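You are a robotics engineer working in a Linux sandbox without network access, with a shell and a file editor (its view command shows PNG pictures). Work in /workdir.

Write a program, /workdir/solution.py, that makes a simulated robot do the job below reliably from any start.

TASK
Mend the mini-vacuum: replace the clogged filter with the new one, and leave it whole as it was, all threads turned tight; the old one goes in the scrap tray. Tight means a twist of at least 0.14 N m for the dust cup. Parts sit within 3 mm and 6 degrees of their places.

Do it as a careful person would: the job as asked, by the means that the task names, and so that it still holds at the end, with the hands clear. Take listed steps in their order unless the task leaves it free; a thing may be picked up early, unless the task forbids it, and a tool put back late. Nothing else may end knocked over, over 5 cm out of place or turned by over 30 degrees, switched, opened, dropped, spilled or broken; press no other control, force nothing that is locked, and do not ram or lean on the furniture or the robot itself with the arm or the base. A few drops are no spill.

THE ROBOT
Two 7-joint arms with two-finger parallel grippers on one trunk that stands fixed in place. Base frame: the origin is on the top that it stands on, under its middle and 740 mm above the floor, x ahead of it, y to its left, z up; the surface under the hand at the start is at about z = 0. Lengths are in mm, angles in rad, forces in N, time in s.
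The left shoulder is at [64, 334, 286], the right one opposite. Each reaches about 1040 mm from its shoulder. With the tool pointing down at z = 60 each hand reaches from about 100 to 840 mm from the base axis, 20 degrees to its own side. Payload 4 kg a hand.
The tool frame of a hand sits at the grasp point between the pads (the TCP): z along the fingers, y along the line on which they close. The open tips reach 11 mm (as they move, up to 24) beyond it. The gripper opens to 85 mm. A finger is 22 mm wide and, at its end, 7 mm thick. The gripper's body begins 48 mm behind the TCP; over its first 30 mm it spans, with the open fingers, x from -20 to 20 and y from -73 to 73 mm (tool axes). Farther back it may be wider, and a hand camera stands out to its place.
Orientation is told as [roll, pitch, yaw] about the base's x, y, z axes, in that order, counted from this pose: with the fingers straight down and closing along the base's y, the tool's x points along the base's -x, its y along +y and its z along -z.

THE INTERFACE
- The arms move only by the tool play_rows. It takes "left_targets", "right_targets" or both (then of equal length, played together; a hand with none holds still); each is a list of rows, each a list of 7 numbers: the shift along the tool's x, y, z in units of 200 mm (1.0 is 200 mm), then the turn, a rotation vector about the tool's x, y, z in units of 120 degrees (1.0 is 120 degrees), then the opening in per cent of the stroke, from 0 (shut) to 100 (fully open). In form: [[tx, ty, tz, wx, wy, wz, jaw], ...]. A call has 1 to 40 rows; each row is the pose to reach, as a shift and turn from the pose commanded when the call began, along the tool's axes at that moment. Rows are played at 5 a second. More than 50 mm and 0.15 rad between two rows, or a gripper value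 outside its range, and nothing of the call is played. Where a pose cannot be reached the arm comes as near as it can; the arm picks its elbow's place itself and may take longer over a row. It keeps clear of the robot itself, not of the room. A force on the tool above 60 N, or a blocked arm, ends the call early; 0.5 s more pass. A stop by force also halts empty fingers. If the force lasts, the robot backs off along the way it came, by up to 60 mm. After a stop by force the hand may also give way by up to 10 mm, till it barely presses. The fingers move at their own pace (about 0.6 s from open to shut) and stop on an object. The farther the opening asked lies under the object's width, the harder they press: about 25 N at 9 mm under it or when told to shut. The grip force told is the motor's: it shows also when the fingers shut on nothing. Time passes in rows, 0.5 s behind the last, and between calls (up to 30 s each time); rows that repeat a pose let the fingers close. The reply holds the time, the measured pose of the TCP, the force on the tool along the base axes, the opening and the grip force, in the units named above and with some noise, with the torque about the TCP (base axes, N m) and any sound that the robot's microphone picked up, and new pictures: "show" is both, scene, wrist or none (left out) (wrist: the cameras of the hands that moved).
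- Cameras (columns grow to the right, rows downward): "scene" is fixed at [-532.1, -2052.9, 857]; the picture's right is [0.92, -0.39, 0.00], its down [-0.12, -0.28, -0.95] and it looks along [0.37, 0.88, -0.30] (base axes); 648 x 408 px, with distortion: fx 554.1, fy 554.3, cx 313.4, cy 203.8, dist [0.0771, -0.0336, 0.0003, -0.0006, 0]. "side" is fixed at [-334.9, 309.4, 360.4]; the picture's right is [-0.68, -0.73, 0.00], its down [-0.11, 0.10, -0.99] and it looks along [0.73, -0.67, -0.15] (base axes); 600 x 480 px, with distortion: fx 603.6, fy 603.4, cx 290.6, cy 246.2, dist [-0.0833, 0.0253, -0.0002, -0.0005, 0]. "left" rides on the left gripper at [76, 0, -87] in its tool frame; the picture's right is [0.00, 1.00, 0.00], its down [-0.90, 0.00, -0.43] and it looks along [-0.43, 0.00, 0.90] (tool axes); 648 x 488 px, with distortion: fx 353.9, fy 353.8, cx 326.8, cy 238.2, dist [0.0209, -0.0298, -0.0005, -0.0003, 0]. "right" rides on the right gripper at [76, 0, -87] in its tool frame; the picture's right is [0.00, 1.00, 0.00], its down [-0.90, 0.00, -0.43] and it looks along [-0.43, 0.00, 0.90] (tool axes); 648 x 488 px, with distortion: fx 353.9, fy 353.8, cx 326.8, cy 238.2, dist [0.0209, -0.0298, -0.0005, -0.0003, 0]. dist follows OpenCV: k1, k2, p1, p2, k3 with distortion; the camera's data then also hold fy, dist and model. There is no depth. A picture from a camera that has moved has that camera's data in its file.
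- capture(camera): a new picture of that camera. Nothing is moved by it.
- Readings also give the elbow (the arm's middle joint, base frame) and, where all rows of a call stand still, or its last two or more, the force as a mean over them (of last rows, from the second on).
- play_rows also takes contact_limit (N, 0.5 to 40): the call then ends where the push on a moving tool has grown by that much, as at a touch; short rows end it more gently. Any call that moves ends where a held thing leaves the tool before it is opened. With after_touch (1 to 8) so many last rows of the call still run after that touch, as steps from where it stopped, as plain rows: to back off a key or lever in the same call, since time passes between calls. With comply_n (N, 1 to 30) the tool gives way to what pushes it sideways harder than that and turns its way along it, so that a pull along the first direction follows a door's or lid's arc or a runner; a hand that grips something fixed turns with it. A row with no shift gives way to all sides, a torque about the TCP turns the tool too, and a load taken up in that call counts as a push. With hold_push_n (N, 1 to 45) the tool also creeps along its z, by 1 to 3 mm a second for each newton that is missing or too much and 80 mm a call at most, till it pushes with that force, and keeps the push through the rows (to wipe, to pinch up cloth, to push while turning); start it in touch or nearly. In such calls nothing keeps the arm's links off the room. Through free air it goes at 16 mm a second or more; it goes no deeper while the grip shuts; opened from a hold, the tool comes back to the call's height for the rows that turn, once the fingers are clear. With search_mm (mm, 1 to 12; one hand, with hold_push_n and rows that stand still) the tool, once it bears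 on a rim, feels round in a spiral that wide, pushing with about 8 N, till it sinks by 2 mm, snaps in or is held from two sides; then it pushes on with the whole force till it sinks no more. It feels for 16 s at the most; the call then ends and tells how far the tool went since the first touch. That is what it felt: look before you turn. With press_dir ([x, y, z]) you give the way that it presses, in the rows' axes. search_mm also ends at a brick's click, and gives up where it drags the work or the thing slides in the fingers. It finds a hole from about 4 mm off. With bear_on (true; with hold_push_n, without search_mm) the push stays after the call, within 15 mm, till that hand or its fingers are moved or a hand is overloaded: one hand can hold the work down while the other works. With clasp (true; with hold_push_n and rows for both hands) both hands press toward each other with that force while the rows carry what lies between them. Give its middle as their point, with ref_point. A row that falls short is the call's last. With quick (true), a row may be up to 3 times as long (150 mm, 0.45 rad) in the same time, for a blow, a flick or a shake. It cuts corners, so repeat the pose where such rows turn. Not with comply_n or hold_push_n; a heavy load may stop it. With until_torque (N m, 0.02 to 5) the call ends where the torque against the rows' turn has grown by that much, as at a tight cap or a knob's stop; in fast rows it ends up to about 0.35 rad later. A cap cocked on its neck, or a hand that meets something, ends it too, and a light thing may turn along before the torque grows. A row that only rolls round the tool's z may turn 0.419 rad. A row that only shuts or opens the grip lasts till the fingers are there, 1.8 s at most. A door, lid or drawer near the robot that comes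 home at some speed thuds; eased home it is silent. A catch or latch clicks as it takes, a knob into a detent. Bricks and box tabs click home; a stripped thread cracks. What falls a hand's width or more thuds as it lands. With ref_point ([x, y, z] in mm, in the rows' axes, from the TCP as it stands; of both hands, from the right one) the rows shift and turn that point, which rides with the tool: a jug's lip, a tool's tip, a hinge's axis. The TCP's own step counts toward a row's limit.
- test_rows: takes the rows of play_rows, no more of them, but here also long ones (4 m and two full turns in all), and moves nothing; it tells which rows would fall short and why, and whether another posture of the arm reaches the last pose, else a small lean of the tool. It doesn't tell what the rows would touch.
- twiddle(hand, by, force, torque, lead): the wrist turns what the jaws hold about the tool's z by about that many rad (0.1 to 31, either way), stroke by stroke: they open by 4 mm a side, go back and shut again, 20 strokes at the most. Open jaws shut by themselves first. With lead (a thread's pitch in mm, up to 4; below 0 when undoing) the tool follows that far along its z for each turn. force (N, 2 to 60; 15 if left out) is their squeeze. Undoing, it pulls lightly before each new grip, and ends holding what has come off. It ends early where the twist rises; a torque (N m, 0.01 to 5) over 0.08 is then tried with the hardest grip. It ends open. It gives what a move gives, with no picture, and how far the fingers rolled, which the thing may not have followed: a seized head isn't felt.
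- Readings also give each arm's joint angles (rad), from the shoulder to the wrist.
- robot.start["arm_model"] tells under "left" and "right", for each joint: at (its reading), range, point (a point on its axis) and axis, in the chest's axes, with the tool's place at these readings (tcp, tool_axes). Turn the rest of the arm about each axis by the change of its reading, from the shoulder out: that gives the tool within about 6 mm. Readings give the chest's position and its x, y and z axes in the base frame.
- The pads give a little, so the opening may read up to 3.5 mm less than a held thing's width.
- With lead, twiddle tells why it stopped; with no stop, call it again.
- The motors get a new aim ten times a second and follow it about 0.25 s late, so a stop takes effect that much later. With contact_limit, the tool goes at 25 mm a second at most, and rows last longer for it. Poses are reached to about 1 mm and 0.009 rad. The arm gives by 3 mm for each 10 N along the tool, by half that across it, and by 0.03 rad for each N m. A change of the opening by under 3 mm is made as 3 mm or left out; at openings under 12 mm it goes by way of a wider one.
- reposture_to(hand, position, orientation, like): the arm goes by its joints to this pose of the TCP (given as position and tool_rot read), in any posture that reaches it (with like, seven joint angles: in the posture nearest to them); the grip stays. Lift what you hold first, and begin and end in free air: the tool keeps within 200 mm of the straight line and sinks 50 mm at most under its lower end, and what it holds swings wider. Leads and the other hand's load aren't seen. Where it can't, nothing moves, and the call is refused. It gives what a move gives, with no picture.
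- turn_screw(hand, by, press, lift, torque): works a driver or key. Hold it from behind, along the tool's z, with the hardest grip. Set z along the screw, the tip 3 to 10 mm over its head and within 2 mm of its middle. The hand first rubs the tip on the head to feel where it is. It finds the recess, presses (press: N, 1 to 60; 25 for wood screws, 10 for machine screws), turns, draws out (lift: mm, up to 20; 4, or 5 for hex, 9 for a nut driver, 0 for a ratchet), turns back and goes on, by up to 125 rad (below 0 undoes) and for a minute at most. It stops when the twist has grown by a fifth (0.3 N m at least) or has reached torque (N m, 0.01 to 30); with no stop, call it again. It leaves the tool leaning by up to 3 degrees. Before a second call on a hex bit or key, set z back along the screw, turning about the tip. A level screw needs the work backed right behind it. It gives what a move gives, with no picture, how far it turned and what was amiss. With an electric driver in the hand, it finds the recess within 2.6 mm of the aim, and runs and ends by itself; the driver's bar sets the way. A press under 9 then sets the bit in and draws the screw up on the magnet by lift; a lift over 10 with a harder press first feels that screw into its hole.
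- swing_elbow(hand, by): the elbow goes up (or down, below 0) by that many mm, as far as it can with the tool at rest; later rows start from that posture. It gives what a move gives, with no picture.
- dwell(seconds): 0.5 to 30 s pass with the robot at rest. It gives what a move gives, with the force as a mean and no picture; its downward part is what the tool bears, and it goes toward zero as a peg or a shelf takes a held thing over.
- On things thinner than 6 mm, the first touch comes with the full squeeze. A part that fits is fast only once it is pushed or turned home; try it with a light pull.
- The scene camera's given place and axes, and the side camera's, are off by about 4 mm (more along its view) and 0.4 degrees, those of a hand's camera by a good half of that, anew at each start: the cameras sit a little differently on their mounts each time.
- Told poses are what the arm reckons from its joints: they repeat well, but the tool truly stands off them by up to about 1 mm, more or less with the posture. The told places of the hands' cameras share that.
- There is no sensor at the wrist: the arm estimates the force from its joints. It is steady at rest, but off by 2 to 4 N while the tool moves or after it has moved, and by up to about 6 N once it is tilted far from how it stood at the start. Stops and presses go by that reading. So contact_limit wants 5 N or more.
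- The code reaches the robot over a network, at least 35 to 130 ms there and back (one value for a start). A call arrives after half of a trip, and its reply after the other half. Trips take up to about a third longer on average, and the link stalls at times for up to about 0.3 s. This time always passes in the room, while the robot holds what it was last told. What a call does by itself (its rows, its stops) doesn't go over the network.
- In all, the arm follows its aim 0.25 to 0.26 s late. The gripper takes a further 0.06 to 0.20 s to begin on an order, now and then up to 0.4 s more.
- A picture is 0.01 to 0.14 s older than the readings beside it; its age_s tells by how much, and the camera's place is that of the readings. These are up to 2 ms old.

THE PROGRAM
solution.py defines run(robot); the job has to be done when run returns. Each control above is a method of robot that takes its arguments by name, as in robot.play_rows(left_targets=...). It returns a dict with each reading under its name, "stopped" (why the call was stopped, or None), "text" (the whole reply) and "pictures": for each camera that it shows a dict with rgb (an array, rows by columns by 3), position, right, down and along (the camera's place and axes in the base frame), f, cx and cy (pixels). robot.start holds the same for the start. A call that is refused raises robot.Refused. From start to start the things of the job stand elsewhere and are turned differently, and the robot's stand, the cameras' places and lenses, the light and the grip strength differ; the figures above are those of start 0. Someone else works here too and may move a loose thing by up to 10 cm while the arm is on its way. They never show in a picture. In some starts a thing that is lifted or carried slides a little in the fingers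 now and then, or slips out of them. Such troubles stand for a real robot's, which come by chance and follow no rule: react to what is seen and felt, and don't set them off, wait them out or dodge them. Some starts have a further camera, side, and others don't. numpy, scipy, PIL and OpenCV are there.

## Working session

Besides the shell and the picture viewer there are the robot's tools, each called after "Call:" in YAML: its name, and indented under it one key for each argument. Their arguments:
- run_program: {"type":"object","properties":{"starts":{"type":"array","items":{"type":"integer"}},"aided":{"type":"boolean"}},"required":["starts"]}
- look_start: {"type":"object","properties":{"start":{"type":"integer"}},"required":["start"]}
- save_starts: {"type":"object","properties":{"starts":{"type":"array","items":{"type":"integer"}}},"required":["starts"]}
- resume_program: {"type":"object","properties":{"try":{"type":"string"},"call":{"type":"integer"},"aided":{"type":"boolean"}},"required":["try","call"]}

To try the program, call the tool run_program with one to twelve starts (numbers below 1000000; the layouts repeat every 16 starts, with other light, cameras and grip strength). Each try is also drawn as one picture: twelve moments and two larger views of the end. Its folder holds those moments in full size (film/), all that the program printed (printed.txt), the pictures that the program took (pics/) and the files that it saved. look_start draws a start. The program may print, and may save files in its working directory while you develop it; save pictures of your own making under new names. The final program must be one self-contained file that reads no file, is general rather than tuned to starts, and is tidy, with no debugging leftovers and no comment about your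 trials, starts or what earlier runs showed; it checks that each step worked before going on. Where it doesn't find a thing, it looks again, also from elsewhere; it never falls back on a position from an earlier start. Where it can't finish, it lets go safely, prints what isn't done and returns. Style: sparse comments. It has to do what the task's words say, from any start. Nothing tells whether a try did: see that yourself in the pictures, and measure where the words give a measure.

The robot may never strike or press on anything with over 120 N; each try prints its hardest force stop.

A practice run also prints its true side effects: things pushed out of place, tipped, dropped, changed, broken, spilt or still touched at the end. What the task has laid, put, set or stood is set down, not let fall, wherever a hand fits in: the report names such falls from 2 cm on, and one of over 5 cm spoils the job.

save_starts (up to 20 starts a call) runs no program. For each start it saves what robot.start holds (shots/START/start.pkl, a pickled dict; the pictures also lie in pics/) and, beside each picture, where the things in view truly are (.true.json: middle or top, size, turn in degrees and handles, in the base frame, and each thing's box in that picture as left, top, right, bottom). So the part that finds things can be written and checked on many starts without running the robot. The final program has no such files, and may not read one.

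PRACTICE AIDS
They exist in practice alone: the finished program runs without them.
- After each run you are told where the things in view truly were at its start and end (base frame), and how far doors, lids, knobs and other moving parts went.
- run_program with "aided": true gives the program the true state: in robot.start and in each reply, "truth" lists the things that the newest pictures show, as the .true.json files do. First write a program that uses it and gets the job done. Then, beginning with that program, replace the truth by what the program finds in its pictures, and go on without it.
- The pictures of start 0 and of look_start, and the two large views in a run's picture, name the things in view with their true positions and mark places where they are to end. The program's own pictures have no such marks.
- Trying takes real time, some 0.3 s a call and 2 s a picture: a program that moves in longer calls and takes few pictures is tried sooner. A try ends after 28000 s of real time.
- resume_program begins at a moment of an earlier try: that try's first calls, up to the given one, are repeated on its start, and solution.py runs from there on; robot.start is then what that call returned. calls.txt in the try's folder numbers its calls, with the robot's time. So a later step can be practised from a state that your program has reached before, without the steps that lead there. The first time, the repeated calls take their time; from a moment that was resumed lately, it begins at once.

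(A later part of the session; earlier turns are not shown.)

```bash
cd /workdir && cat src/job.py | head -420
```

```text
WORK_AREA = np.array([290.0, -250.0])
HOLD_HEIGHT, HOLD_TILT, HOLD_SHORT = 102.0, -78 * DEG, 7.0
BENT_OVER = [0.25, 0.1, 0.0, 2.2, 0.2, -0.8, 0.0]
THREAD = 2 * np.pi * TURNS
TORQUE = 0.25
LIGHT_GRIP = 32.3
# On the filter's cap the sleeve tips toward the camera more readily than away from it.
SET_BACK = 0.9
# The way of the sleeve's mouth over the filter's cap: offset toward its low side, height and lean.
HOOK = [(5, 12, 0.45), (5, 1.5, 0.45), (-1.5, 1.2, 0.45), (-2, -1.8, 0.22), (-2, -5, 0), (0, -10, 0)]


class Job(Planner):
    def __init__(self, robot):
        super().__init__(robot)
        self.gate = self.gape = 0
        self.mishaps, self.tight = [], False
        self.waiting, self.left_gate = self.left.unwound([530, 190, 440, 160 * DEG, HOLD_TILT]), None

    # ---- moving

    def travel(self, hand, goal, then=None):
        """Go to a pose by a clear way, if the arm can, and can go on from there to a further pose."""
        load = self.held.load(*self.in_hand) if self.held and hand is self.right else None
        for _, poses in zip(range(5), routes(hand, goal, self.solids(hand), load)):
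            if hand.can_follow(poses if then is None else np.vstack([poses, hand.line(goal, then)])):
                if hand is self.right:
                    self.gate = 0
                stop = hand.play(poses)
                self.check_held()
                if stop:
                    raise Trouble(f"the {hand.side} arm was stopped on its way: {stop}")
                hand.reckon()
                return True
        return False

    def unwind(self, hand, pose, like):
        """Near the upright, the upper arm winds joints 1 and 3 against each other; undo that at a pose in free air."""
        if abs(hand.joints[2]) > 0.7 and self.travel(hand, pose):
            with suppress(hand.robot.Refused):
                hand.reposture(pose, like)

    def unwind_right(self):
        if not self.held:
            reach = WORK_AREA - self.right.shoulder[:2]
            heading = np.arctan2(reach[1], reach[0])
            self.unwind(self.right, np.r_[WORK_AREA, 380, heading + np.pi, 0], [heading, 0.0, 0.0, 1.8, 0.0, 1.55, 0.0])

    def go_above(self, poses, cost, sighting=False):
        """Go above the best of these poses that can be reached; for sighting, so that the camera sees past the load."""
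        self.unwind_right()
        cost = cost.copy()
        for _ in range(8):
            if not np.isfinite(cost).any():
                break
            best = poses[np.argmin(cost)]
            aside = 0
            if sighting:
                aside = np.interp(best[4], [-0.87, 0, 0.87], [65, 32, -22]) + 1.3 * (self.held.radius - 17)
            gate = shifted(best, GATE * UP + aside * level(best[3]))
            if self.travel(self.right, gate, then=best):
                self.gate = gate[2]
                return best
            cost += 2 * np.exp(-np.linalg.norm((poses - best) / [30, 30, 30, 0.4, 0.2], axis=1))
            cost[(poses == best).all(1)] = np.inf
        raise NoWay("there is no clear way for the right hand")

    def rise(self):
        if self.right.aim[2] < self.gate - 1:
            self.right.move(raised(self.right.aim, self.gate - self.right.aim[2]), step=12)
            self.right.reckon()
        self.check_held()

    def check_held(self):
        part = self.held
        if part and not self.right.holds():
            self.held, part.place, part.foot = None, None, self.right.pose[:3]
            raise Trouble(f"the {part.name} slipped out of the fingers")
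        if part is self.cup and self.right.opening < 45 and np.linalg.norm(self.in_hand[0]) < 110:
            self.in_hand = self.in_hand[0] - part.nozzle * self.in_hand[1], self.in_hand[1]
            raise Trouble("the dust cup has slid down to its nozzle")

    # ---- looking

    def overview(self, centre):
        """Views of a place from high up and from four sides."""
        hand, views = self.right, []
        reach = centre - hand.shoulder[:2]
        yaws = np.arctan2(reach[1], reach[0]) + np.array([40, 130, 220, 310]) * DEG
        poses = hand.unwound(np.c_[np.r_[centre, 380] - 80 * level(yaws), yaws, np.zeros(4)])
        hand.jaw = hand.jaw if self.held else 85
        self.unwind_right()
        for pose in poses[::-1 if hand.posture(hand.aim)[4] > 0 else 1]:
            if self.travel(hand, pose):
                views.append(self.eyes.shot())
        return self.eyes.develop(views) if len(views) > 1 else []

    def rounds(self, centre):
        """Overviews of a place, then of the places round it."""
        for shift in ((0, 0), (0, -130), (0, 130), (130, 0), (-100, 0)):
            views = self.overview(centre + shift)
            if views:
                yield centre + shift, views

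    def survey(self):
        cup, eyes = self.cup, self.eyes
        for centre, views in self.rounds(WORK_AREA):
            cup.foot = search(views, cup.look, grid(centre, 250, 5, cup.seat), UP)[0]
            if cup.foot is not None and eyes.calibrate(views, cup) > 0.42:
                break
        else:
            raise Trouble("the vacuum is not to be seen")
        self.stand = cup.foot[:2]
        if np.linalg.norm(self.stand - centre) > 120:
            centre, views = self.stand, self.overview(self.stand) or views
        self.settle(cup, cup.foot, UP)
        close = []
        for roll in (1.6, -0.5, -2.6):
            self.go_above(*self.wound(roll))
            close.append(eyes.look())
        eyes.calibrate(views + close, cup)
        self.stand, eyes.table_views = cup.foot[:2], views
        for part in (cup, self.shroud, self.sleeve, self.old):
            self.settle(part, np.r_[self.stand, part.seat], UP)
        self.tray = eyes.find_tray(views, centre)
        if self.tray is None:
            self.seek_tray()
        if not self.find(self.new, views, centre):
            self.seek(self.new)

    def seek_tray(self):
        for centre, views in self.rounds(self.stand):
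            self.tray = self.eyes.find_tray(views, centre)
            if self.tray is not None:
                return
        raise Trouble("the scrap tray is not to be seen")

    def find(self, part, views, centre):
        """Search views for a part, however it has come to rest."""
        screens, found = self.things([part]), []
        for feet, ups in self.resting(part, centre):
            found.append(search(views, part.look, feet, ups, part.length / 2, screens))
            if part.foot is None and found[0][2] > 0.62:
                break
        else:
            found.append(search(views, part.look, *self.perching(part), part.length / 2, screens, free=True))
        foot, axis, score = max(found, key=lambda placement: placement[2])
        if 0.25 < score < 0.62:
            middle = foot + part.length / 2 * axis
            askew = fit(views, part.look, foot, axis, 6 * np.eye(3), 0.25 * across(axis), middle, screens)
            if askew[2] > score + 0.1:
                foot, axis, score = askew
        if score > 0.42:
            self.settle(part, foot, axis)
        return score > 0.42

    def seek(self, part):
        last = self.stand if part.foot is None else part.foot[:2]
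        for centre, views in self.rounds(self.stand + np.clip((last - self.stand) / 2, -60, 60)):
            tray = self.eyes.find_tray(views, centre)
            self.tray = self.tray if tray is None else tray
            if self.find(part, views, centre):
                return
        raise Stranded(f"the {part.name} is not to be seen")

    def locate(self, part, views, height=0.0):
        """Make sure that a part is about where it is believed to be, to within this height, and note just where."""
        shifts = np.diag([6, 6, height]) if height else 6 * LEVEL
        turns = [0.12 * UP] if abs(part.axis[2]) < 0.9 else []
        foot, axis, score = fit(views, part.look, part.foot, part.axis, shifts, turns, part.middle, self.things([part]))
        if score < 0.4:
            part.place = None
            raise Trouble(f"the {part.name} is not where it was")
        self.settle(part, foot, axis)

    def watch_held(self):
        """See how the part sits in the fingers."""
        part, view = self.held, self.eyes.look()
        look = sleeve_look(self.right.opening) if part is self.sleeve else part.look
        self.in_hand = self.eyes.in_hand(view, look, self.in_hand)
        part.foot, part.axis = view.tcp + view.tool @ self.in_hand[0], view.tool @ self.in_hand[1]
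        return view

    def sight_seat(self, view):
        """The middle of the part that the held one goes over, and that of its seat."""
        if self.held is self.new:
            foot, _, score = fit([view], MOTOR_LOOK, np.r_[self.stand, 0], UP, np.diag([5, 5, 3]),
                                 screens=self.things(motor=False))
            self.stand = foot[:2] if score > 0.6 else self.stand
            return self.stand, self.stand
        below = {self.sleeve: self.new, self.shroud: self.sleeve, self.cup: self.shroud}[self.held]
        self.locate(below, [view], 3)
        if below.place != STAND:
            raise Trouble(f"the {below.name} is not in its seat")
        entry = below.foot[:2]
        return entry, (entry + self.stand) / 2 if self.held is self.shroud else entry

    # ---- the left hand

    def ready_left(self):
        """Bend the left wrist over, so that it can grip from the side with its camera on top."""
        left = self.left
        if not self.travel(left, left.unwound([440, 230, 450, 165 * DEG, -30 * DEG])):
            raise Trouble("the left arm cannot get out of the way")
        left.reposture(self.waiting, BENT_OVER)

    def hold_motor(self):
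        if self.left_gate is not None:
            return
        left = self.left
        poses = left.unwound(spread(np.r_[self.stand, HOLD_HEIGHT], np.arange(40, 125, 5) * DEG, [HOLD_TILT]))
        ahead = axes(poses)[:, :, 2]
        poses[:, :3] -= HOLD_SHORT * ahead
        gates = poses - np.c_[40 * ahead - 45 * UP, np.zeros((len(poses), 2))]
        solids = self.solids(left, [part for part in self.parts if part.place == STAND], other_arm=False, motor=False)
        room = np.min([clearance(left, poses + share * (gates - poses), 85, solids) for share in (0, 0.5, 1)], 0)
        cost = left.strain(poses) + np.exp(-room / 8) + (poses[:, 3] - 70 * DEG) ** 2
        for best in np.argsort(cost)[:4]:
            if room[best] > -2 and self.travel(left, gates[best], then=poses[best]):
                break
        else:
            raise Trouble("the left hand cannot get at the motor unit")
        self.left_gate = gates[best]
        if left.move(poses[best], step=5, rest=1, contact_limit=10):
            raise Trouble("the left hand met something beside the motor unit")
        left.trim(poses[best])
        if abs(left.grip(0) - 55) > 4:
            raise Trouble("the left hand has not got hold of the motor unit")

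    def release_motor(self):
        if self.left_gate is not None:
            gate, self.left_gate = self.left_gate, None
            self.left.grip(85)
            self.left.move(gate, step=15)
            self.travel(self.left, self.waiting)
            self.unwind(self.left, self.waiting, BENT_OVER)

    # ---- the right hand

    def approach(self, part, plan, gape):
        """Bring the open fingers round a part, looking twice on the way, as it may be moved meanwhile."""
        right = self.right
        right.jaw = self.gape = gape
        for _ in range(4):
            pose = self.go_above(*plan())
            for height in (42, 0):
                middle, axis = part.middle, part.axis
                self.locate(part, [self.eyes.look()])
                if np.linalg.norm(part.middle - middle) > 5 or part.axis @ axis < 0.997:
                    break
                pose = shifted(pose, part.middle - middle)
                if right.move(raised(pose, height), step=5, contact_limit=9):
                    raise Trouble(f"the fingers met something beside the {part.name}")
            else:
                return
            self.rise()
        raise Trouble(f"the {part.name} does not stay put")

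    def grasp(self, part, plan, gape, by_ends=False):
        right, width = self.right, part.length if by_ends else 2 * part.radius
        self.approach(part, plan, gape)
        if not (16 if part is self.sleeve else width - 5) < right.grip(0) < width + 5:
            part.place = None
            raise Trouble(f"the fingers missed the {part.name}")
        self.held, self.in_hand = part, gripped(part, right.pose, by_ends)
        part.place, part.spin = HAND, part.spin - right.pose[3]

    def comes_free(self):
        stop = self.right.move(raised(self.right.aim, 15), step=5, contact_limit=12)
        self.check_held()
        return not stop

    def lift(self):
        if not self.comes_free():
            name = self.held.name
            self.let_go()
            raise Trouble(f"the {name} is stuck")
        self.rise()
        self.watch_held()

    def let_go(self):
        part, right = self.held, self.right
        part.spin += right.pose[3]
        foot, axis = right.pose[:3] + right.rotation @ self.in_hand[0], right.rotation @ self.in_hand[1]
        self.gape = part.gape_for(self.in_hand)
        right.grip(self.gape)
        self.held = None
        self.settle(part, foot, axis)
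        self.rise()

    def lower(self, pose):
        """Set the held part down on the table or in the tray."""
        right = self.right
        if not right.move(raised(pose, 12), step=5, contact_limit=10):
            right.move(raised(pose, -8), step=2, contact_limit=6)
        self.check_held()
        return right.pose[2] - pose[2] < 9

    def upright_at(self, centre, height, lean=0.0):
        """The pose that has the foot of the held part there, at the hand's present yaw."""
        return carrying(np.r_[centre, height][None], self.right.aim[3:4], self.in_hand, lean)[0]

    def insert(self, entry, seat):
        """Lower the held part over what stands on the motor unit and into its seat, feeling for it at the end."""
        part, right = self.held, self.right
        home = self.upright_at(seat, part.seat)
        if tip_height(home, right.opening) < NECK - 1:
            return False
        way = [(seat, NECK)] if part is self.new else [(entry, 184), (entry, 152), (seat, NECK + 5)]
        clear, *way = (self.upright_at(centre, height) for centre, height in way)
        right.move(raised(home, GATE), rest=1)
        if right.move(clear, step=5, rest=1, contact_limit=10):
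            return False
        right.trim(clear)
        right.move(*way, raised(home, -6), step=3, contact_limit=6)
        for _ in range(2):
            self.check_held()
            if right.pose[2] - home[2] > 2.5:
                down = (-UP @ right.rotation).tolist()
                right.play(np.array([right.aim] * 2), hold_push_n=8, search_mm=4, press_dir=down)
        self.check_held()
        return right.pose[2] - home[2] < 3.5

    def round_out(self, centre):
        """The grip squashes the empty sleeve. Let out on the filter's cap, it takes the cap in and then stays round."""
        right = self.right
        rest = self.upright_at(centre + SET_BACK * level(right.aim[3])[:2], FILTER_TOP)
        right.move(raised(rest, 8), step=8, rest=1)
        right.trim(raised(rest, 8))
        right.move(raised(rest, -1.5), step=1.5, contact_limit=5)
        self.check_held()
        right.play(np.array([right.aim] * 5), LIGHT_GRIP)
        right.move(raised(right.aim, -2.5), step=1)
        right.grip(0)
        self.check_held()

    def hook(self, centre, side):
        """Poses that put the round sleeve over the filter's cap at a slant, which centres it, and straighten it."""
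        ahead = level(self.right.aim[3])[:2]
        return np.array([self.upright_at(centre + side * out * ahead, FILTER_TOP + up, side * lean)
                         for out, up, lean in HOOK])

    def hook_on(self, centre):
        right, hooks = self.right, np.array([self.hook(centre, side) for side in (1, -1)])
        clear, *way = hooks[np.argmin(self.rate_on_stand(self.sleeve, hooks[:, 0]))]
        right.move(clear, step=8, turn=0.08, rest=1)
        right.trim(clear)
        right.move(*way, step=2.5, turn=0.05, contact_limit=8)
        self.check_held()

    def hook_further(self, centre):
        """Go on with a sleeve that has tipped and caught the cap by its low side; pulled off, it drags the filter."""
        right, sleeve = self.right, self.sleeve
        way = self.hook(centre, np.copysign(1, sleeve.axis @ level(right.aim[3])))[2:]
        caught = right.opening >= LIGHT_GRIP and sleeve.foot[2] - sleeve.radius * sleeve.lean < FILTER_TOP - 2
        if not (caught and np.isfinite(self.rate_on_stand(sleeve, way)).all()):
            return False
        right.move(*way, step=2.5, turn=0.05, contact_limit=8)
        self.check_held()
        return True

    def over_cap(self):
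        sleeve = self.sleeve
        self.watch_held()
        highest = sleeve.foot[2] + sleeve.radius * sleeve.lean
        return self.right.opening >= LIGHT_GRIP and sleeve.lean < 0.2 and highest < FILTER_TOP - 1

    def slip_over(self, centre):
        """Get the sleeve's mouth over the filter's cap, see that it is, and slide it down."""
        right, sleeve = self.right, self.sleeve
        if right.opening < LIGHT_GRIP:
            self.round_out(centre)
        else:
            self.hook_on(centre)
        if not (self.over_cap() or self.hook_further(centre) and self.over_cap()):
            return False
        home = self.upright_at(centre, sleeve.seat)
        right.move(self.upright_at(centre, sleeve.foot[2]), step=2, turn=0.05)
        right.move(raised(home, max(NECK + 1 - tip_height(home, right.opening), -1)), step=4, contact_limit=8)
        self.check_held()
        return right.pose[2] - home[2] < 32

    def fit_on(self):
        part = self.held
        for _ in range(3):
            poses, cost = self.placings(part, STAND, self.in_hand)
            if part is self.cup:
                # Begun at this heading, the thread's fixed length ends with the nozzle pointing as it did.
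                cost = cost + 20 * abs(wrap(part.spin + poses[:, 3] - THREAD))
            self.go_above(poses, cost, sighting=True)
            entry, seat = self.sight_seat(self.watch_held())
            if self.slip_over(seat) if part is self.sleeve else self.insert(entry, seat):
                break
            self.rise()
            self.watch_held()
        else:
            raise Trouble(f"the {part.name} does not go home")
        self.let_go()
        part.foot, part.axis = np.r_[seat, part.seat], UP
        self.locate(part, [self.eyes.look()], 0 if part is self.cup else 9)

    def put(self, place):
        part = self.held
        planned = self.go_above(*self.placings(part, place, self.in_hand))
        foot, axis = planned[:3] + axes(planned) @ self.in_hand[0], axes(planned) @ self.in_hand[1]
        lean, spot = slant(self.in_hand) - planned[4], (foot + part.length / 2 * axis) * [1, 1, 0]
        view = self.watch_held()
        if place == TRAY:
            self.tray = self.eyes.check_tray(view, self.tray, part.solids())
            if self.tray is None:
                raise Trouble("the scrap tray is not where it was")
        pose = carrying(foot[None], planned[3:4], self.in_hand, lean)[0]
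        free = place == TRAY or self.eyes.still_bare(view, spot, part.radius + 2, part.solids())
        if not (free and self.lower(pose)):
            self.taken_spots.append(cylinder(spot, 20, 60))
            raise Trouble(f"something is in the way of the {part.name}")
        self.let_go()
        if abs(axis[2]) > 0.9:
```

```bash
cd /workdir && sed -n 420,630p src/job.py
```

```text
        if abs(axis[2]) > 0.9:
            foot, axis = foot - part.radius * abs(np.sin(lean)) * UP, np.sign(axis[2]) * UP
        part.foot, part.axis = foot, axis
        self.locate(part, [self.eyes.look()])

    def set_aside(self):
        self.rise()
        try:
            self.put(TABLE)
        except NoWay:
            self.put(FLAT)

    def advance(self, part, goal):
        """Take a part to its goal, or a step toward it."""
        step = self.next_step(part, goal)
        if step is None:
            part, step = self.blocker(part, goal)
        place, *grip = step
        if part.place == TABLE and place in (TABLE, FLAT):
            self.awkward_spots.append(part.middle)
        self.grasp(part, lambda: self.choose_grasp(part, place, *grip), *grip)
        self.lift()
        if place == STAND:
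            self.fit_on()
        else:
            self.put(place)

    def recover(self, trouble):
        """After a mishap, get the right hand clear; gives up after many."""
        self.mishaps.append(str(trouble))
        if isinstance(trouble, Stranded) or len(self.mishaps) > 12 or self.mishaps.count(str(trouble)) > 4:
            raise trouble
        print(f"Trying again: {trouble}.")
        if not self.held and self.gate:
            self.right.grip(self.gape)
        try:
            self.rise()
        except Trouble as further:
            self.recover(further)

    def arrange(self, *goals):
        """Bring parts to their places in this order, going back to any that turns out not to be there."""
        for _ in range(len(goals) + 20):
            try:
                if self.tray is None:
                    self.seek_tray()
                if self.held:
                    self.set_aside()
                self.release_motor()
                pending = [(part, place) for part, place in goals if part.place != place]
                if not pending:
                    return
                part, place = pending[0]
                if part.place is None:
                    self.seek(part)
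                else:
                    self.advance(part, place)
            except Trouble as trouble:
                self.recover(trouble)
        raise Stranded("the parts do not stay where they are put")

    # ---- the thread

    def wound(self, roll):
        """Poses on the cup in which the last joint stands near this angle."""
        poses, cost = self.grasps(self.cup, self.cup.gape)
        return poses, np.where(np.isinf(cost), np.inf, abs(self.right.posture(poses)[4] - roll))

    def take_cup(self, roll):
        """Hold the motor unit and grip the cup on it."""
        self.hold_motor()
        self.grasp(self.cup, lambda: self.wound(roll), self.cup.gape)
        self.in_hand = self.in_hand[0], -UP

    def twist(self, angle, pitch, **options):
        """Turn the held cup about its axis, stroke by stroke; returns the angle turned."""
        cup, right, way, turned = self.cup, self.right, np.sign(angle), 0.0

        def helix(by, pitch):
            angles = np.linspace(0, by, int(abs(by) / 0.14) + 2)[1:]
            feet = cup.foot + angles[:, None] * pitch / (2 * np.pi) * UP
            return carrying(feet, right.aim[3] + angles, self.in_hand)

        while abs(angle - turned) > DEG:
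            begin, room = right.aim[3], 2.7 - way * right.posture(right.aim)[4]
            if room < min(1, abs(angle - turned)):
                right.grip(68)
                right.play(helix(-way * min(5.4 - room, abs(angle - turned) + 1), 0))
                right.grip(0)
                cup.spin += begin - right.aim[3]
                continue
            stop = right.play(helix(way * min(room, abs(angle - turned)), pitch), **options)
            turned += right.aim[3] - begin
            cup.foot = cup.foot + (right.aim[3] - begin) * pitch / (2 * np.pi) * UP
            if stop:
                break
        return turned

    def unscrew(self):
        """Ends with the cup free in the right hand, or fallen from it."""
        cup, angle = self.cup, THREAD + 50 * DEG
        while True:
            try:
                self.take_cup(-2.6)
                angle = max(angle - self.twist(angle, PITCH), np.pi)
                cup.seat = CUP_SEAT + PITCH * TURNS
                if not self.comes_free():
                    self.let_go()
                    self.settle(cup, np.r_[self.stand, cup.seat], UP)
                    raise Trouble("the dust cup is still on its thread")
                self.rise()
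                self.watch_held()
                return
            except Trouble as trouble:
                self.recover(trouble)
                self.release_motor()
                if cup.place is None:
                    self.seek(cup)
                if cup.place != STAND:
                    return

    def screw_on(self):
        """Returns whether the thread ran its length and came tight."""
        cup, right = self.cup, self.right
        self.take_cup(2.6)
        cup.foot = cup.foot - UP
        turned = -self.twist(45 * DEG - THREAD, PITCH, until_torque=0.3)
        reply = right.call("twiddle", by=14, force=25, lead=PITCH, torque=TORQUE)
        turned += reply["fingers rolled"]
        self.let_go()
        cup.seat, cup.spin = CUP_SEAT, 0.0
        self.settle(cup, np.r_[self.stand, cup.seat], UP)
        return "rose to the torque" in (reply["stopped"] or "") and turned > THREAD - 90 * DEG

    def close_up(self):
        cup = self.cup
        while True:
            self.arrange(*[(part, STAND) for part in (self.new, self.sleeve, self.shroud, cup)])
            try:
                came_tight = self.screw_on()
                self.release_motor()
                views = self.overview(self.stand) or [self.eyes.look()]
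                self.locate(cup, views, 6)
                self.tight = came_tight and cup.place == STAND
                if self.tight:
                    return views
                self.settle(cup, np.r_[self.stand, cup.seat], UP)
                self.recover(Trouble("the dust cup has not come down tight"))
                self.unscrew()
            except Trouble as trouble:
                self.recover(trouble)

    # ---- the job

    def mend(self):
        cup, shroud, sleeve, old, new = self.parts
        self.ready_left()
        self.survey()
        self.unscrew()
        self.arrange((cup, TABLE), (shroud, TABLE), (sleeve, TABLE), (old, TRAY))
        views = self.close_up()
        try:
            self.locate(old, views)
        except Trouble as trouble:
            self.recover(trouble)
        self.arrange((old, TRAY))

    def empty_right(self):
        with suppress(Exception):
            if self.held:
                self.set_aside()
        if self.held:
            self.right.move(raised(self.right.aim, 20 - self.right.aim[2]), step=4, contact_limit=6)
            self.let_go()

    def clear_right(self):
        if self.gate:
            self.right.grip(self.gape)
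        self.gate = 330
        self.rise()

    def retire(self):
        """Leave both hands empty, open and clear; a step that fails does not keep the others from being tried."""
        for step in (self.empty_right, self.clear_right, self.release_motor):
            with suppress(Exception):
                step()

    def undone(self):
        missing = [f"the {part.name} is not in its seat" for part in (self.new, self.sleeve, self.shroud, self.cup)
                   if part.place != STAND]
        if not self.tight:
            missing.append("the dust cup has not been turned tight")
        if self.old.place != TRAY:
            missing.append("the clogged filter is not in the scrap tray")
        return missing


def run(robot):
    job = Job(robot)
    try:
        job.mend()
        print("Done: the new filter is in, the dust cup is tight and the old filter is in the scrap tray.")
    except Exception as trouble:
        print(f"Stopped, because {trouble}.")
        print(f"Not done: {'; '.join(job.undone()) or 'the last check'}.")
    job.retire()
```

```bash
cd /workdir && cat src/parts.py src/eyes.py
```

```text
STAND, TABLE, FLAT, TRAY, HAND, PERCHED = "stand", "table", "flat", "tray", "hand", "perched"
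CUP_SEAT, NECK, FILTER_TOP, TRAY_FLOOR = 118.0, 129.0, 170.0, 4.0
PITCH, TURNS = 4.0, 1.5
SLEEVE_WIDTH, SQUASHED = 35.1, 20.0

CUP_LOOK = Lathe((0, 131, 0, None, 0), (8, 131, 0, "dark", 0), (16.2, 100, 0, "dark", 0.5),
                 (16.2, 87.5, 0.3, "dark", 0), (28.2, 77.3, 1.5, None, 0.3), (28.2, 17, 0.5, None, 0.3),
                 (28.2, 0, 0.5, None, 0), (25, 0, 0.3, None, 0), (0, 0, 0, None, 0))
SHROUD_LOOK = Lathe((0, 60, 0, "orange", 0), (19.6, 60, 1, None, 0), (21.5, 58, 1, "orange", 1),
                    (21.5, 50, 1, None, 0.7), (21.5, 8, 0.5, None, 0), (21.5, 0, 1, None, 0),
                    (19.5, 0, 0.3, None, 0), (0, 0, 0, None, 0))
MOTOR_LOOK = Lathe((11, 110, 0, None, 0), (11, 117.6, 1, "grey", 0), (22, 118, 0.3, "dark", 0), (22, 129, 1, None, 0),
                   (24.3, 129, 1, "dark", 0), (24.4, 118, 1, None, 0), (28, 118, 1, "white", 0.5), (28, 80, 0, None, 0))


def sleeve_look(width=SLEEVE_WIDTH):
    return Lathe((0, 44, 0, None, 0), (13.6, 44, 1, "blue", 0), (17.55, 44, 1, "blue", 1), (17.55, 0, 1, "blue", 0),
                 (13.6, 0, 1, None, 0), (0, 0, 0, None, 0), squash=min(width / SLEEVE_WIDTH, 1))


def filter_look(cap, pleats, contrast):
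    return Lathe((0, 60, 0, cap, 0), (11.7, 60, 1, None, 0), (13.1, 58.6, 0.7, None, 0),
                 (13, 55, 0.7, pleats, contrast), (13, 12, 0.4, None, 0), (13, 8, 0.7, None, 0),
                 (10.5, 8, 0, None, 0.5), (10.5, 1, 0.4, None, 0), (9.5, 0, 1, cap, 0), (0, 0, 0, None, 0))


@dataclass(eq=False)
class Part:
    """A round part: its look and measures, and where it was last seen; without a place it has to be sought.
    Its sway is a lean from which it safely rocks back upright."""
    name: str
    look: Lathe
    radius: float
    height: float
    seat: float
    grip: float
    nozzle: float = 0.0
    sway: float = 0.0
    foot: np.ndarray = None
    axis: np.ndarray = None
    place: str = None
    spin: float = 0.0

    @property
    def length(self):
        return self.height + self.nozzle

    @property
    def gape(self):
        return 2 * self.radius + 18

    @property
    def grips(self):
        """Ways to take it, the surest first: how wide the fingers open, and whether they go round its ends."""
        by_ends = [(self.length + 12, True)] if self.lean > 0.97 and self.length < 70 else []
        return [(self.gape, False), (2 * self.radius + 9, False)] + by_ends

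    def gape_for(self, in_hand):
        """How wide the fingers open to let go of it."""
        return max(self.gape, self.length * abs(in_hand[1][1]) + 12)

    @property
    def shallow(self):
        """How far short of its axis the TCP stays when it lies, so that the fingertips clear the table."""
        return max(27 - self.radius, 8)

    @property
    def middle(self):
        return self.foot + self.length / 2 * self.axis

    @property
    def lean(self):
        return np.hypot(*self.axis[:2])

    def solids(self):
        shapes = [cylinder(self.foot, self.radius, self.height, self.axis)]
        return shapes + ([cylinder(self.foot, 16, self.length, self.axis)] if self.nozzle else [])

    def load(self, foot, axis):
        """Balls along the part."""
        heights = np.linspace(self.radius * 0.7, self.length - self.radius * 0.7, 5)
        return np.c_[foot + heights[:, None] * axis, np.where(heights < self.height, self.radius * 1.15, 20)]


def bench(stand):
    """The stand, and keep-out volumes round its work strip: other stations, leaflets and the wall."""
    x, y = stand
    foot = np.array([x, y, 0.0])
    return [cylinder(foot, 46, 14), cylinder(foot, 38, 52), block(stand, (132, 26, 14)),
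            block((x + 40, y + 350), (320, 396, 58)), block((x + 80, y + 209), (178, 80, 88)),
            block((x, y - 435), (400, 400, 58)), block((x + 105, y - 460), (193, 430, 268), ramp=True),
            block((x + 290, y + 170), (193, 1040, 268), ramp=True), block((x + 550, y), (200, 3000, 2000))]


def trunk():
    mast = unit(np.array([-0.25, 0.0, 1.0]))
    return [cylinder(np.zeros(3), 56, 130), cylinder(90 * UP, 45, 900, mast)]


def tray_solid(tray, hollow=False):
    return block(tray[:2], (122, 102, 31), tray[2], hollow=hollow)


def grid(centre, reach, step, z=0.0):
    x, y = np.meshgrid(*[np.arange(-reach, reach + 1, step)] * 2)
    return np.c_[centre[0] + x.ravel(), centre[1] + y.ravel(), np.full(x.size, z)]


def headed(points, degrees):
    """Each point with each of these level directions."""
    return np.repeat(points, len(degrees), 0), np.tile(level(degrees * DEG), (len(points), 1))


def disc(feet, radius):
    """Points on the table round each foot."""
    ring = level(np.arange(0, 360, 24) * DEG) * radius
    return feet[:, None] * [1, 1, 0] + np.vstack([ring, ring * 0.55])


class Eyes:
    """What the camera of a hand finds."""

    def __init__(self, robot, hand):
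        self.robot, self.hand = robot, hand
        picture = robot.start["pictures"][hand.side]
        self.mount = (picture["position"] - hand.pose[:3]) @ hand.rotation, hand.rotation.T @ camera_axes(picture)
        self.white, self.error = None, np.zeros(6)
        self.table_views = []

    def shot(self):
        hand = self.hand
        picture = self.robot.capture(camera=hand.side)["pictures"][hand.side]
        view = View(picture, self.mount, hand.pose[:3], hand.opening)
        view.correct(self.error)
        return view

    def develop(self, views):
        if self.white is None:
            self.white = table_colour([view.picture for view in views])
        for view in views:
            view.develop(self.white)
        return views

    def look(self):
        return self.develop([self.shot()])[0]

    def calibrate(self, views, part):
        """Find how the camera sits on its mount, from views of one upright part from all sides; returns its score."""
        mark = part.foot + 77 * UP
        for reach in (5, 2):
            pixels = [view.project(fit([view], part.look, part.foot, UP, reach * LEVEL)[0] + 77 * UP) for view in views]

            def misses(guess):
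                point, off = np.r_[guess[6:], mark[2]], []
                for view, pixel in zip(views, pixels):
                    view.correct(guess[:6])
                    off += list((view.project(point) - pixel) * np.linalg.norm(view.eye - point) / view.picture["f"])
                return np.r_[np.array(off) / 0.4, guess[:3] / 2.2, guess[3:6] / (0.17 * DEG)]

            best = least_squares(misses, np.r_[self.error, part.foot[:2]], loss="soft_l1",
                                 x_scale=[1, 1, 1, 0.003, 0.003, 0.003, 1, 1]).x
            self.error, part.foot = best[:6], np.r_[best[6:], part.foot[2]]
            for view in views:
                view.correct(self.error)
        return likeness(views, part.look, part.foot[None], UP[None])[0]

    def find_tray(self, views, centre):
        foot, way, score = search(views, TrayLook(), *headed(grid(centre, 300, 12), np.arange(0, 180, 12)))
        return np.r_[foot[:2], np.arctan2(way[1], way[0])] if score > 0.5 else None

    def check_tray(self, view, tray, screens):
        """The tray's place as this view shows it, or None if it is not about where it was."""
        foot, way, score = fit([view], TrayLook(), np.r_[tray[:2], 0], level(tray[2]), 6 * LEVEL, [0.06 * UP],
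                               screens=screens)
        return np.r_[foot[:2], np.arctan2(way[1], way[0])] if score > 0.45 else None

    def bare(self, feet, radius):
        """Whether bare table was seen all round each foot."""
        points = disc(feet, radius)
        seen = [sample(view.colour("table") * view.clear, view.project(points)) for view in self.table_views]
        return (np.sort(seen, 0)[-min(2, len(seen))] > 0.3).mean(1) > 0.9

    def still_bare(self, view, foot, radius, screens):
        points = disc(foot[None], radius)
        pixels = view.project(points)
        seen = in_sight(view, points, pixels, screens)
        return (seen * (sample(view.colour("table"), pixels) < 0.02)).sum() < 0.3 * seen.sum() + 2

    def in_hand(self, view, look, held):
        """Foot and axis of a held part in the tool frame; it may have slid since it was last seen."""
        x, y, z = view.tool.T
        guess = view.tcp + view.tool @ held[0], view.tool @ held[1]
        foot, up, score = fit([view], look, *guess, np.array([1.5 * x, y, 1.5 * z]), [1.2 * DEG * y], view.tcp)
        for swing in (0, 22 * DEG, -22 * DEG):
            turn = Rotation.from_rotvec(swing * y)
            slid = fit([view], look, view.tcp + turn.apply(guess[0] - view.tcp), turn.apply(guess[1]),
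                       np.array([6 * x, y, 10 * z]), [10 * DEG * y], view.tcp)
            if slid[2] > score + (0.15 if swing else 0.06):
                foot, up, score = slid
            if score > 0.7:
                break
        return (foot - view.tcp) @ view.tool, up @ view.tool
```

```bash
cd /workdir && cat src/plan.py
```

```text
YAWS = np.arange(0, 360, 6) * DEG
TILTS = np.array([0, 10, -10, 20, -20, 30, -30, 40, -40, 50, -50]) * DEG
LYING_GRIPS = np.array([0.65, 0.8, 0.5, 0.3])
SPARE = 5


def spread(points, yaws, tilts):
    """All poses with these TCP points, yaws and tilts."""
    points = np.atleast_2d(points)
    index, yaw, tilt = (each.ravel() for each in np.meshgrid(np.arange(len(points)), yaws, tilts, indexing="ij"))
    return np.c_[points[index], yaw, tilt]


def slant(in_hand):
    """The tilt of the hand at which a part, held that way, is upright; nil for one held by its ends."""
    return np.arctan2(-in_hand[1][0], 1e-6 - in_hand[1][2])


def carrying(feet, yaws, in_hand, lean=0.0):
    """Poses that bring the foot of a held part to these points, with its axis leaning this far toward the yaws."""
    poses = np.c_[feet, yaws, np.full(len(feet), wrap(slant(in_hand) - lean))]
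    poses[:, :3] -= axes(poses) @ in_hand[0]
    return poses


def gripped(part, poses, by_ends):
    """Foot and axis of a part in the tool frame, once the fingers at these poses have centred and squared it."""
    tools = axes(poses)
    ups = unit(part.axis @ tools * ([0, 1, 0] if by_ends else [1, 0, 1]))
    middles = np.einsum("...ij,...i->...j", tools, part.middle - poses[..., :3]) * [1, 0, 1]
    return middles - part.length / 2 * ups, ups


def tip_height(poses, opening):
    return poses[..., 2] - fingertip(opening) * np.cos(poses[..., 4]) - 11 * abs(np.sin(poses[..., 4]))


def possible(plan):
    return np.isfinite(plan[1]).any()


def outlook(plan, spare):
    """The cost of a plan if so many of its best poses should turn out to be out of the way."""
    return np.sort(plan[1])[spare:].min(initial=np.inf)


class Planner:
    """What is known of the workplace, and the choice of poses in it."""

    def __init__(self, robot):
        self.left, self.right = Hand(robot, "left"), Hand(robot, "right")
        self.eyes = Eyes(robot, self.right)
        self.cup = Part("dust cup", CUP_LOOK, 28, 86, CUP_SEAT, 85, nozzle=45)
        self.shroud = Part("mesh shroud", SHROUD_LOOK, 21.5, 60, 118, 42, sway=15 * DEG)
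        self.sleeve = Part("foam sleeve", sleeve_look(), 17.5, 44, 118, 38, sway=17 * DEG)
        self.old = Part("clogged filter", filter_look("tan", "brown", 1), 13, 60, 110, 50)
        self.new = Part("new filter", filter_look("white", "pale", 0.7), 13, 60, 110, 50)
        self.parts = [self.cup, self.shroud, self.sleeve, self.old, self.new]
        self.stand = self.tray = self.held = self.in_hand = None
        self.taken_spots, self.awkward_spots, self.standing_cost = [], [], {}

    def settle(self, part, foot, axis):
        """Note where a part is and what it rests on."""
        if part is self.sleeve and axis[2] < -0.5:
            foot, axis = foot + part.height * axis, -axis
        part.foot, part.axis = foot, axis
        if axis[2] > 0.99 and np.linalg.norm(foot[:2] - self.stand) < 6 and abs(foot[2] - part.seat) < 5.5:
            part.place, part.foot, part.axis = STAND, np.r_[foot[:2], part.seat], UP
        elif part.middle[2] > part.length / 2 + 12:
            part.place = PERCHED
        elif self.tray is not None and tray_solid(self.tray)(part.middle * [1, 1, 0]) < -10:
            part.place = TRAY
        else:
            part.place = TABLE

    def things(self, without=(), motor=True):
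        """The solids of the vacuum, the tray and the parts."""
        foot = np.r_[self.stand, 0]
        found = [cylinder(foot, 24, NECK), cylinder(foot, 28, 118)] if motor else []
        if self.tray is not None:
            found.append(tray_solid(self.tray, hollow=True))
        return found + [solid for part in self.parts if part.place and part not in without for solid in part.solids()]

    def solids(self, hand, without=(), other_arm=True, motor=True):
        """All that a hand has to keep clear of."""
        other = self.left if hand is self.right else self.right
        found = trunk() + [cylinder(hand.shoulder * [1, 1, 0], 57, 330)]
        if other_arm:
            found.append(balls(*other.body(other.pose, other.opening)))
        if self.stand is None:
            return found + [block((400, -200), (500, 900, 268))]
        return found + bench(self.stand) + self.taken_spots + self.things([self.held, *without], motor)

    def rate(self, poses, opening, solids, least=5.0):
        """Cost of working at each pose, coming down from above; infinite where it won't do."""
        hand = self.right
        cost = np.maximum(hand.strain(poses), hand.strain(raised(poses, GATE)))
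        room = np.where(np.isfinite(cost) & (abs(poses[:, 4]) < 76 * DEG), np.inf, -np.inf)
        for up in (0, 40, GATE):
            fine = np.flatnonzero(room >= least)
            for batch in np.array_split(fine, len(fine) // 300 + 1):
                here = clearance(hand, raised(poses[batch], up), opening, solids, floor=-2 - least)
                room[batch] = np.minimum(room[batch], here)
        cost += np.where(room < least, np.inf, 3 * np.exp(-np.maximum(room - least, 0) / 9))
        return cost + 2 * poses[:, 4] ** 2 + 0.8 * (abs(poses[:, 4]) > 0.1)

    def rate_on_stand(self, part, poses):
        """Cost of poses on the vacuum's axis, where the fingers work close to the neck."""
        stack = [other for other in self.parts if other.place == STAND] + [part]
        cost = self.rate(poses, part.gape, self.solids(self.right, stack, motor=False), least=0)
        return np.where(tip_height(poses, 2 * part.radius) > NECK + 1, cost, np.inf)

    def grasps(self, part, gape, by_ends=False):
        """Poses to grip a part at, with their cost."""
        rise, heading = part.axis[2], np.arctan2(part.axis[1], part.axis[0])
        if by_ends:
            skews, alongs = [90, 90], [part.length / 2]
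        elif abs(rise) > 0.6:
            skews, alongs = [0, 0], [part.grip if rise > 0 else part.height - part.grip]
        else:
            skews, alongs = [0, 0, 18, 18, -18, -18] if abs(rise) < 0.2 else [0, 0], part.height * LYING_GRIPS
        yaws = YAWS if abs(rise) > 0.99 else heading + np.multiply(skews, DEG) + np.pi * np.arange(len(skews))
        tilts = [0] if part is self.cup and part.place == STAND else TILTS
        poses = spread(part.foot + np.outer(alongs, part.axis), yaws, tilts)
        extra = np.repeat(np.arange(len(alongs)), len(yaws) * len(tilts))
        back = -axes(poses)[:, :, 2]
        aside = np.c_[unit(back - (back @ part.axis)[:, None] * part.axis), np.zeros((len(poses), 2))]
        if rise > 0.6:
            steep = poses[:, 4] > 0.5
            poses = np.vstack([poses, (poses + 7 * aside)[steep], (poses + 12 * aside)[steep]])
            extra = np.r_[extra, extra[steep] + 1.5, extra[steep] + 5]
        else:
            poses, extra = poses + part.shallow * aside, extra + 8 * abs(axes(poses)[:, :, 1] @ part.axis)
        poses = self.right.unwound(poses)
        if np.linalg.norm(part.middle[:2] - self.stand) < 25:
            cost = self.rate_on_stand(part, poses)
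        else:
            solids = self.solids(self.right, [part])
            cost = self.rate(poses, gape, solids, least=5 if rise > 0.99 and gape == part.gape else 0)
            shut = part.length if by_ends else SQUASHED if part is self.sleeve else 2 * part.radius
            cost[clearance(self.right, poses, shut, solids, floor=-np.inf) < 0] = np.inf
        return poses, np.where(clearance(self.right, poses, gape, part.solids()) > 0, cost + extra, np.inf)

    def room(self, part, spots):
        """How far a part's side would be from other things at these spots; nil where no bare table was seen."""
        apart = np.min([solid(spots + 8 * UP) for solid in self.solids(self.right, [part])], 0)
        return (np.minimum(apart, tray_solid(self.tray)(spots)) - part.radius) * self.eyes.bare(spots, part.radius + 2)

    def free_spots(self, part):
        """Spots of bare table for a part, and how much each would crowd what is needed later."""
        spots = grid(self.stand + (10, -30), 182, 14)
        apart = self.room(part, spots)
        spots, crowding = spots[apart > 14], 2 * np.exp(-apart[apart > 14] / 20)
        needed = [(other.foot, 9 if other is self.new or other.axis[2] < 0.9 else 3)
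                  for other in self.parts if other.place and other is not part]
        for place, weight in needed + [(self.tray, 5)] + [(spot, 12) for spot in self.awkward_spots]:
            crowding += weight * np.exp(-np.linalg.norm(spots[:, :2] - place[:2], axis=1) / 55)
        return spots, crowding

    def placings(self, part, place, in_hand):
        """Poses that set a part, held that way, down in a place, with their cost."""
        held_at = slant(in_hand)
        if place == STAND:
            yaws = YAWS - part.spin
            poses = self.right.unwound(carrying(np.tile(np.r_[self.stand, part.seat], (len(yaws), 1)), yaws, in_hand))
            return poses, self.rate_on_stand(part, poses)
        if place == TRAY:
            lean = 90 * DEG * np.round(held_at / (90 * DEG)) if abs(held_at) > 1 else 0.0
            offsets = np.array([(x, y) for x in (0, -14, 14, -27, 27) for y in (0, -16, 16)
                                if not lean or abs(x) + abs(y) < 15])
            spots = np.r_[self.tray[:2], TRAY_FLOOR] + offsets @ level(self.tray[2] + np.array([0, np.pi / 2]))
            return self.landings(part, in_hand, spots, np.linalg.norm(offsets, axis=1) / 30, YAWS, lean, 5)
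        spots, crowding = self.free_spots(part)
        if place == TABLE:
            plan = self.landings(part, in_hand, spots, crowding, YAWS[::3], 0.0, 10)
            if np.isfinite(outlook(plan, SPARE)) or not part.sway:
                return plan
            return self.landings(part, in_hand, spots, crowding + 3, YAWS[::3], np.copysign(part.sway, held_at), 6)
        lean = 0.0 if abs(in_hand[1][1]) > 0.5 else np.copysign(90 * DEG, held_at)
        poses, cost = self.landings(part, in_hand, spots, crowding, YAWS[::3], lean, 2)
        poses, cost = poses[np.isfinite(cost)], cost[np.isfinite(cost)]
        feet, ups = poses[:, :3] + axes(poses) @ in_hand[0], axes(poses) @ in_hand[1]
        if len(cost):
            anywhere = part is self.held or part.axis[2] < -0.6 and abs(held_at) > 105 * DEG
            cost += np.minimum(self.rate_lying(part, feet, ups), 30 if anywhere else np.inf)
            for reach in (part.radius / 2, part.length - part.radius / 2):
                cost[self.room(part, feet + reach * ups - part.radius * UP) < 5] = np.inf
        return poses, cost

    def landings(self, part, in_hand, spots, extra, yaws, lean, least):
        """Poses that rest a held part on these spots with this lean, with their cost."""
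        poses = carrying(np.repeat(spots, len(yaws), 0), np.tile(yaws, len(spots)), in_hand, lean)
        ups = axes(poses) @ in_hand[1]
        middles = part.radius * np.hypot(ups[:, 0], ups[:, 1]) + part.length / 2 * abs(ups[:, 2])
        poses[:, :3] += middles[:, None] * UP - part.length / 2 * ups
        poses = self.right.unwound(poses)
        cost = self.rate(poses, part.gape_for(in_hand), self.solids(self.right, [part]), least)
        return poses, cost + np.repeat(extra, len(yaws))

    def rate_lying(self, part, feet, ups):
        """Cost of standing a part up from where it would lie."""
        cost, solids = np.full(len(feet), np.inf), self.solids(self.right, [part])
        along = part.height * LYING_GRIPS[0]
        for tilt in TILTS[abs(TILTS) > 15 * DEG]:
            turn = np.pi * (tilt > 0)
            if tilt not in self.standing_cost:
                up, _, above = axes(np.r_[0, 0, 0, turn, tilt])
                in_hand = -part.shallow * above - along * up, up
                self.standing_cost[tilt] = outlook(self.placings(part, TABLE, in_hand), 2 * SPARE)
            if np.isfinite(self.standing_cost[tilt]):
                yaws = np.arctan2(ups[:, 1], ups[:, 0]) + turn
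                poses = self.right.unwound(np.c_[feet + along * ups + part.shallow * UP, yaws, 0 * yaws + tilt])
                cost = np.minimum(cost, self.standing_cost[tilt] + self.rate(poses, part.gape, solids))
        return cost

    def choose_grasp(self, part, place, gape, by_ends):
        """Grasps with their cost, which includes that of setting the part down in its next place."""
        poses, cost = self.grasps(part, gape, by_ends)
        feet, ups = gripped(part, poses, by_ends)
        coarse = np.c_[feet / 4, ups * 12].round().astype(int)
        kinds = np.unique(coarse, axis=0, return_inverse=True)[1].ravel()
        total, tried, spare = np.full(len(poses), np.inf), set(), SPARE if place in (TABLE, FLAT) else 0
        for i in np.argsort(cost):
            if np.isinf(cost[i]) or np.isfinite(total).any() and cost[i] > cost[total.argmin()] + 1.5:
                break
            if kinds[i] not in tried:
                tried.add(kinds[i])
                same = kinds == kinds[i]
                total[same] = cost[same] + outlook(self.placings(part, place, (feet[i], ups[i])), spare)
        return poses, total

    def next_step(self, part, goal):
        """The next place for a part on its way to a goal and the grip for that, or None. One that has fallen over is
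        first stood up, or laid so that it can be. The sleeve's ends are alike, so either may become its foot."""
        self.standing_cost = {}
        places = [goal, TABLE] if part.axis[2] > 0.6 else [TRAY] * (goal == TRAY) + [TABLE, FLAT]
        ends = [(part.foot, part.axis)]
        if part is self.sleeve and part.lean > 0.8:
            ends.append((part.foot + part.height * part.axis, -part.axis))
        for place, (gape, by_ends), end in product(dict.fromkeys(places), part.grips, ends):
            part.foot, part.axis = end
            if not (by_ends and place == TABLE) and possible(self.choose_grasp(part, place, gape, by_ends)):
                return place, gape, by_ends
        return None

    def blocker(self, part, goal):
        """The part that has to be moved before this one can be, and its next step."""
        others = [other for other in self.parts if other.place == TABLE and other is not part]
        for other in sorted(others, key=lambda other: np.linalg.norm(other.middle - part.middle)):
            other.place = None
            freed = self.next_step(part, goal)
            other.place = TABLE
            step = freed and self.next_step(other, TABLE)
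            if step:
                return other, step
        part.place = None
        raise Trouble(f"the hand cannot get at the {part.name}")

    def resting(self, part, centre):
        """Placements on the table or in the tray in which a part may be: upright, upside down, lying."""
        solids = self.solids(self.right, [part], other_arm=False)
        for step, axis in ((4, UP), (4, -UP), (7, None)):
            spots = grid(centre, 280, step)
            spots = spots[np.min([solid(spots + part.radius * UP) for solid in solids], 0) > 0.3 * part.radius]
            if self.tray is not None:
                spots[tray_solid(self.tray)(spots) < 0, 2] = TRAY_FLOOR
            if axis is None:
                spots, ways = headed(spots + part.radius * UP, np.arange(0, 360, 15))
                yield spots - part.length / 2 * ways, ways
            else:
                yield spots + part.length * (axis[2] < 0) * UP, axis

    def perching(self, part):
        """Placements on top of the motor unit, straight or askew."""
        dice = np.random.default_rng(2)
        ups = unit(UP + dice.normal(size=(20000, 3)) * dice.uniform(0, 0.5, (20000, 1)))
        feet = np.c_[self.stand + dice.normal(size=(20000, 2)) * 6, part.seat + dice.uniform(0, 60, 20000)]
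        return feet, ups
```

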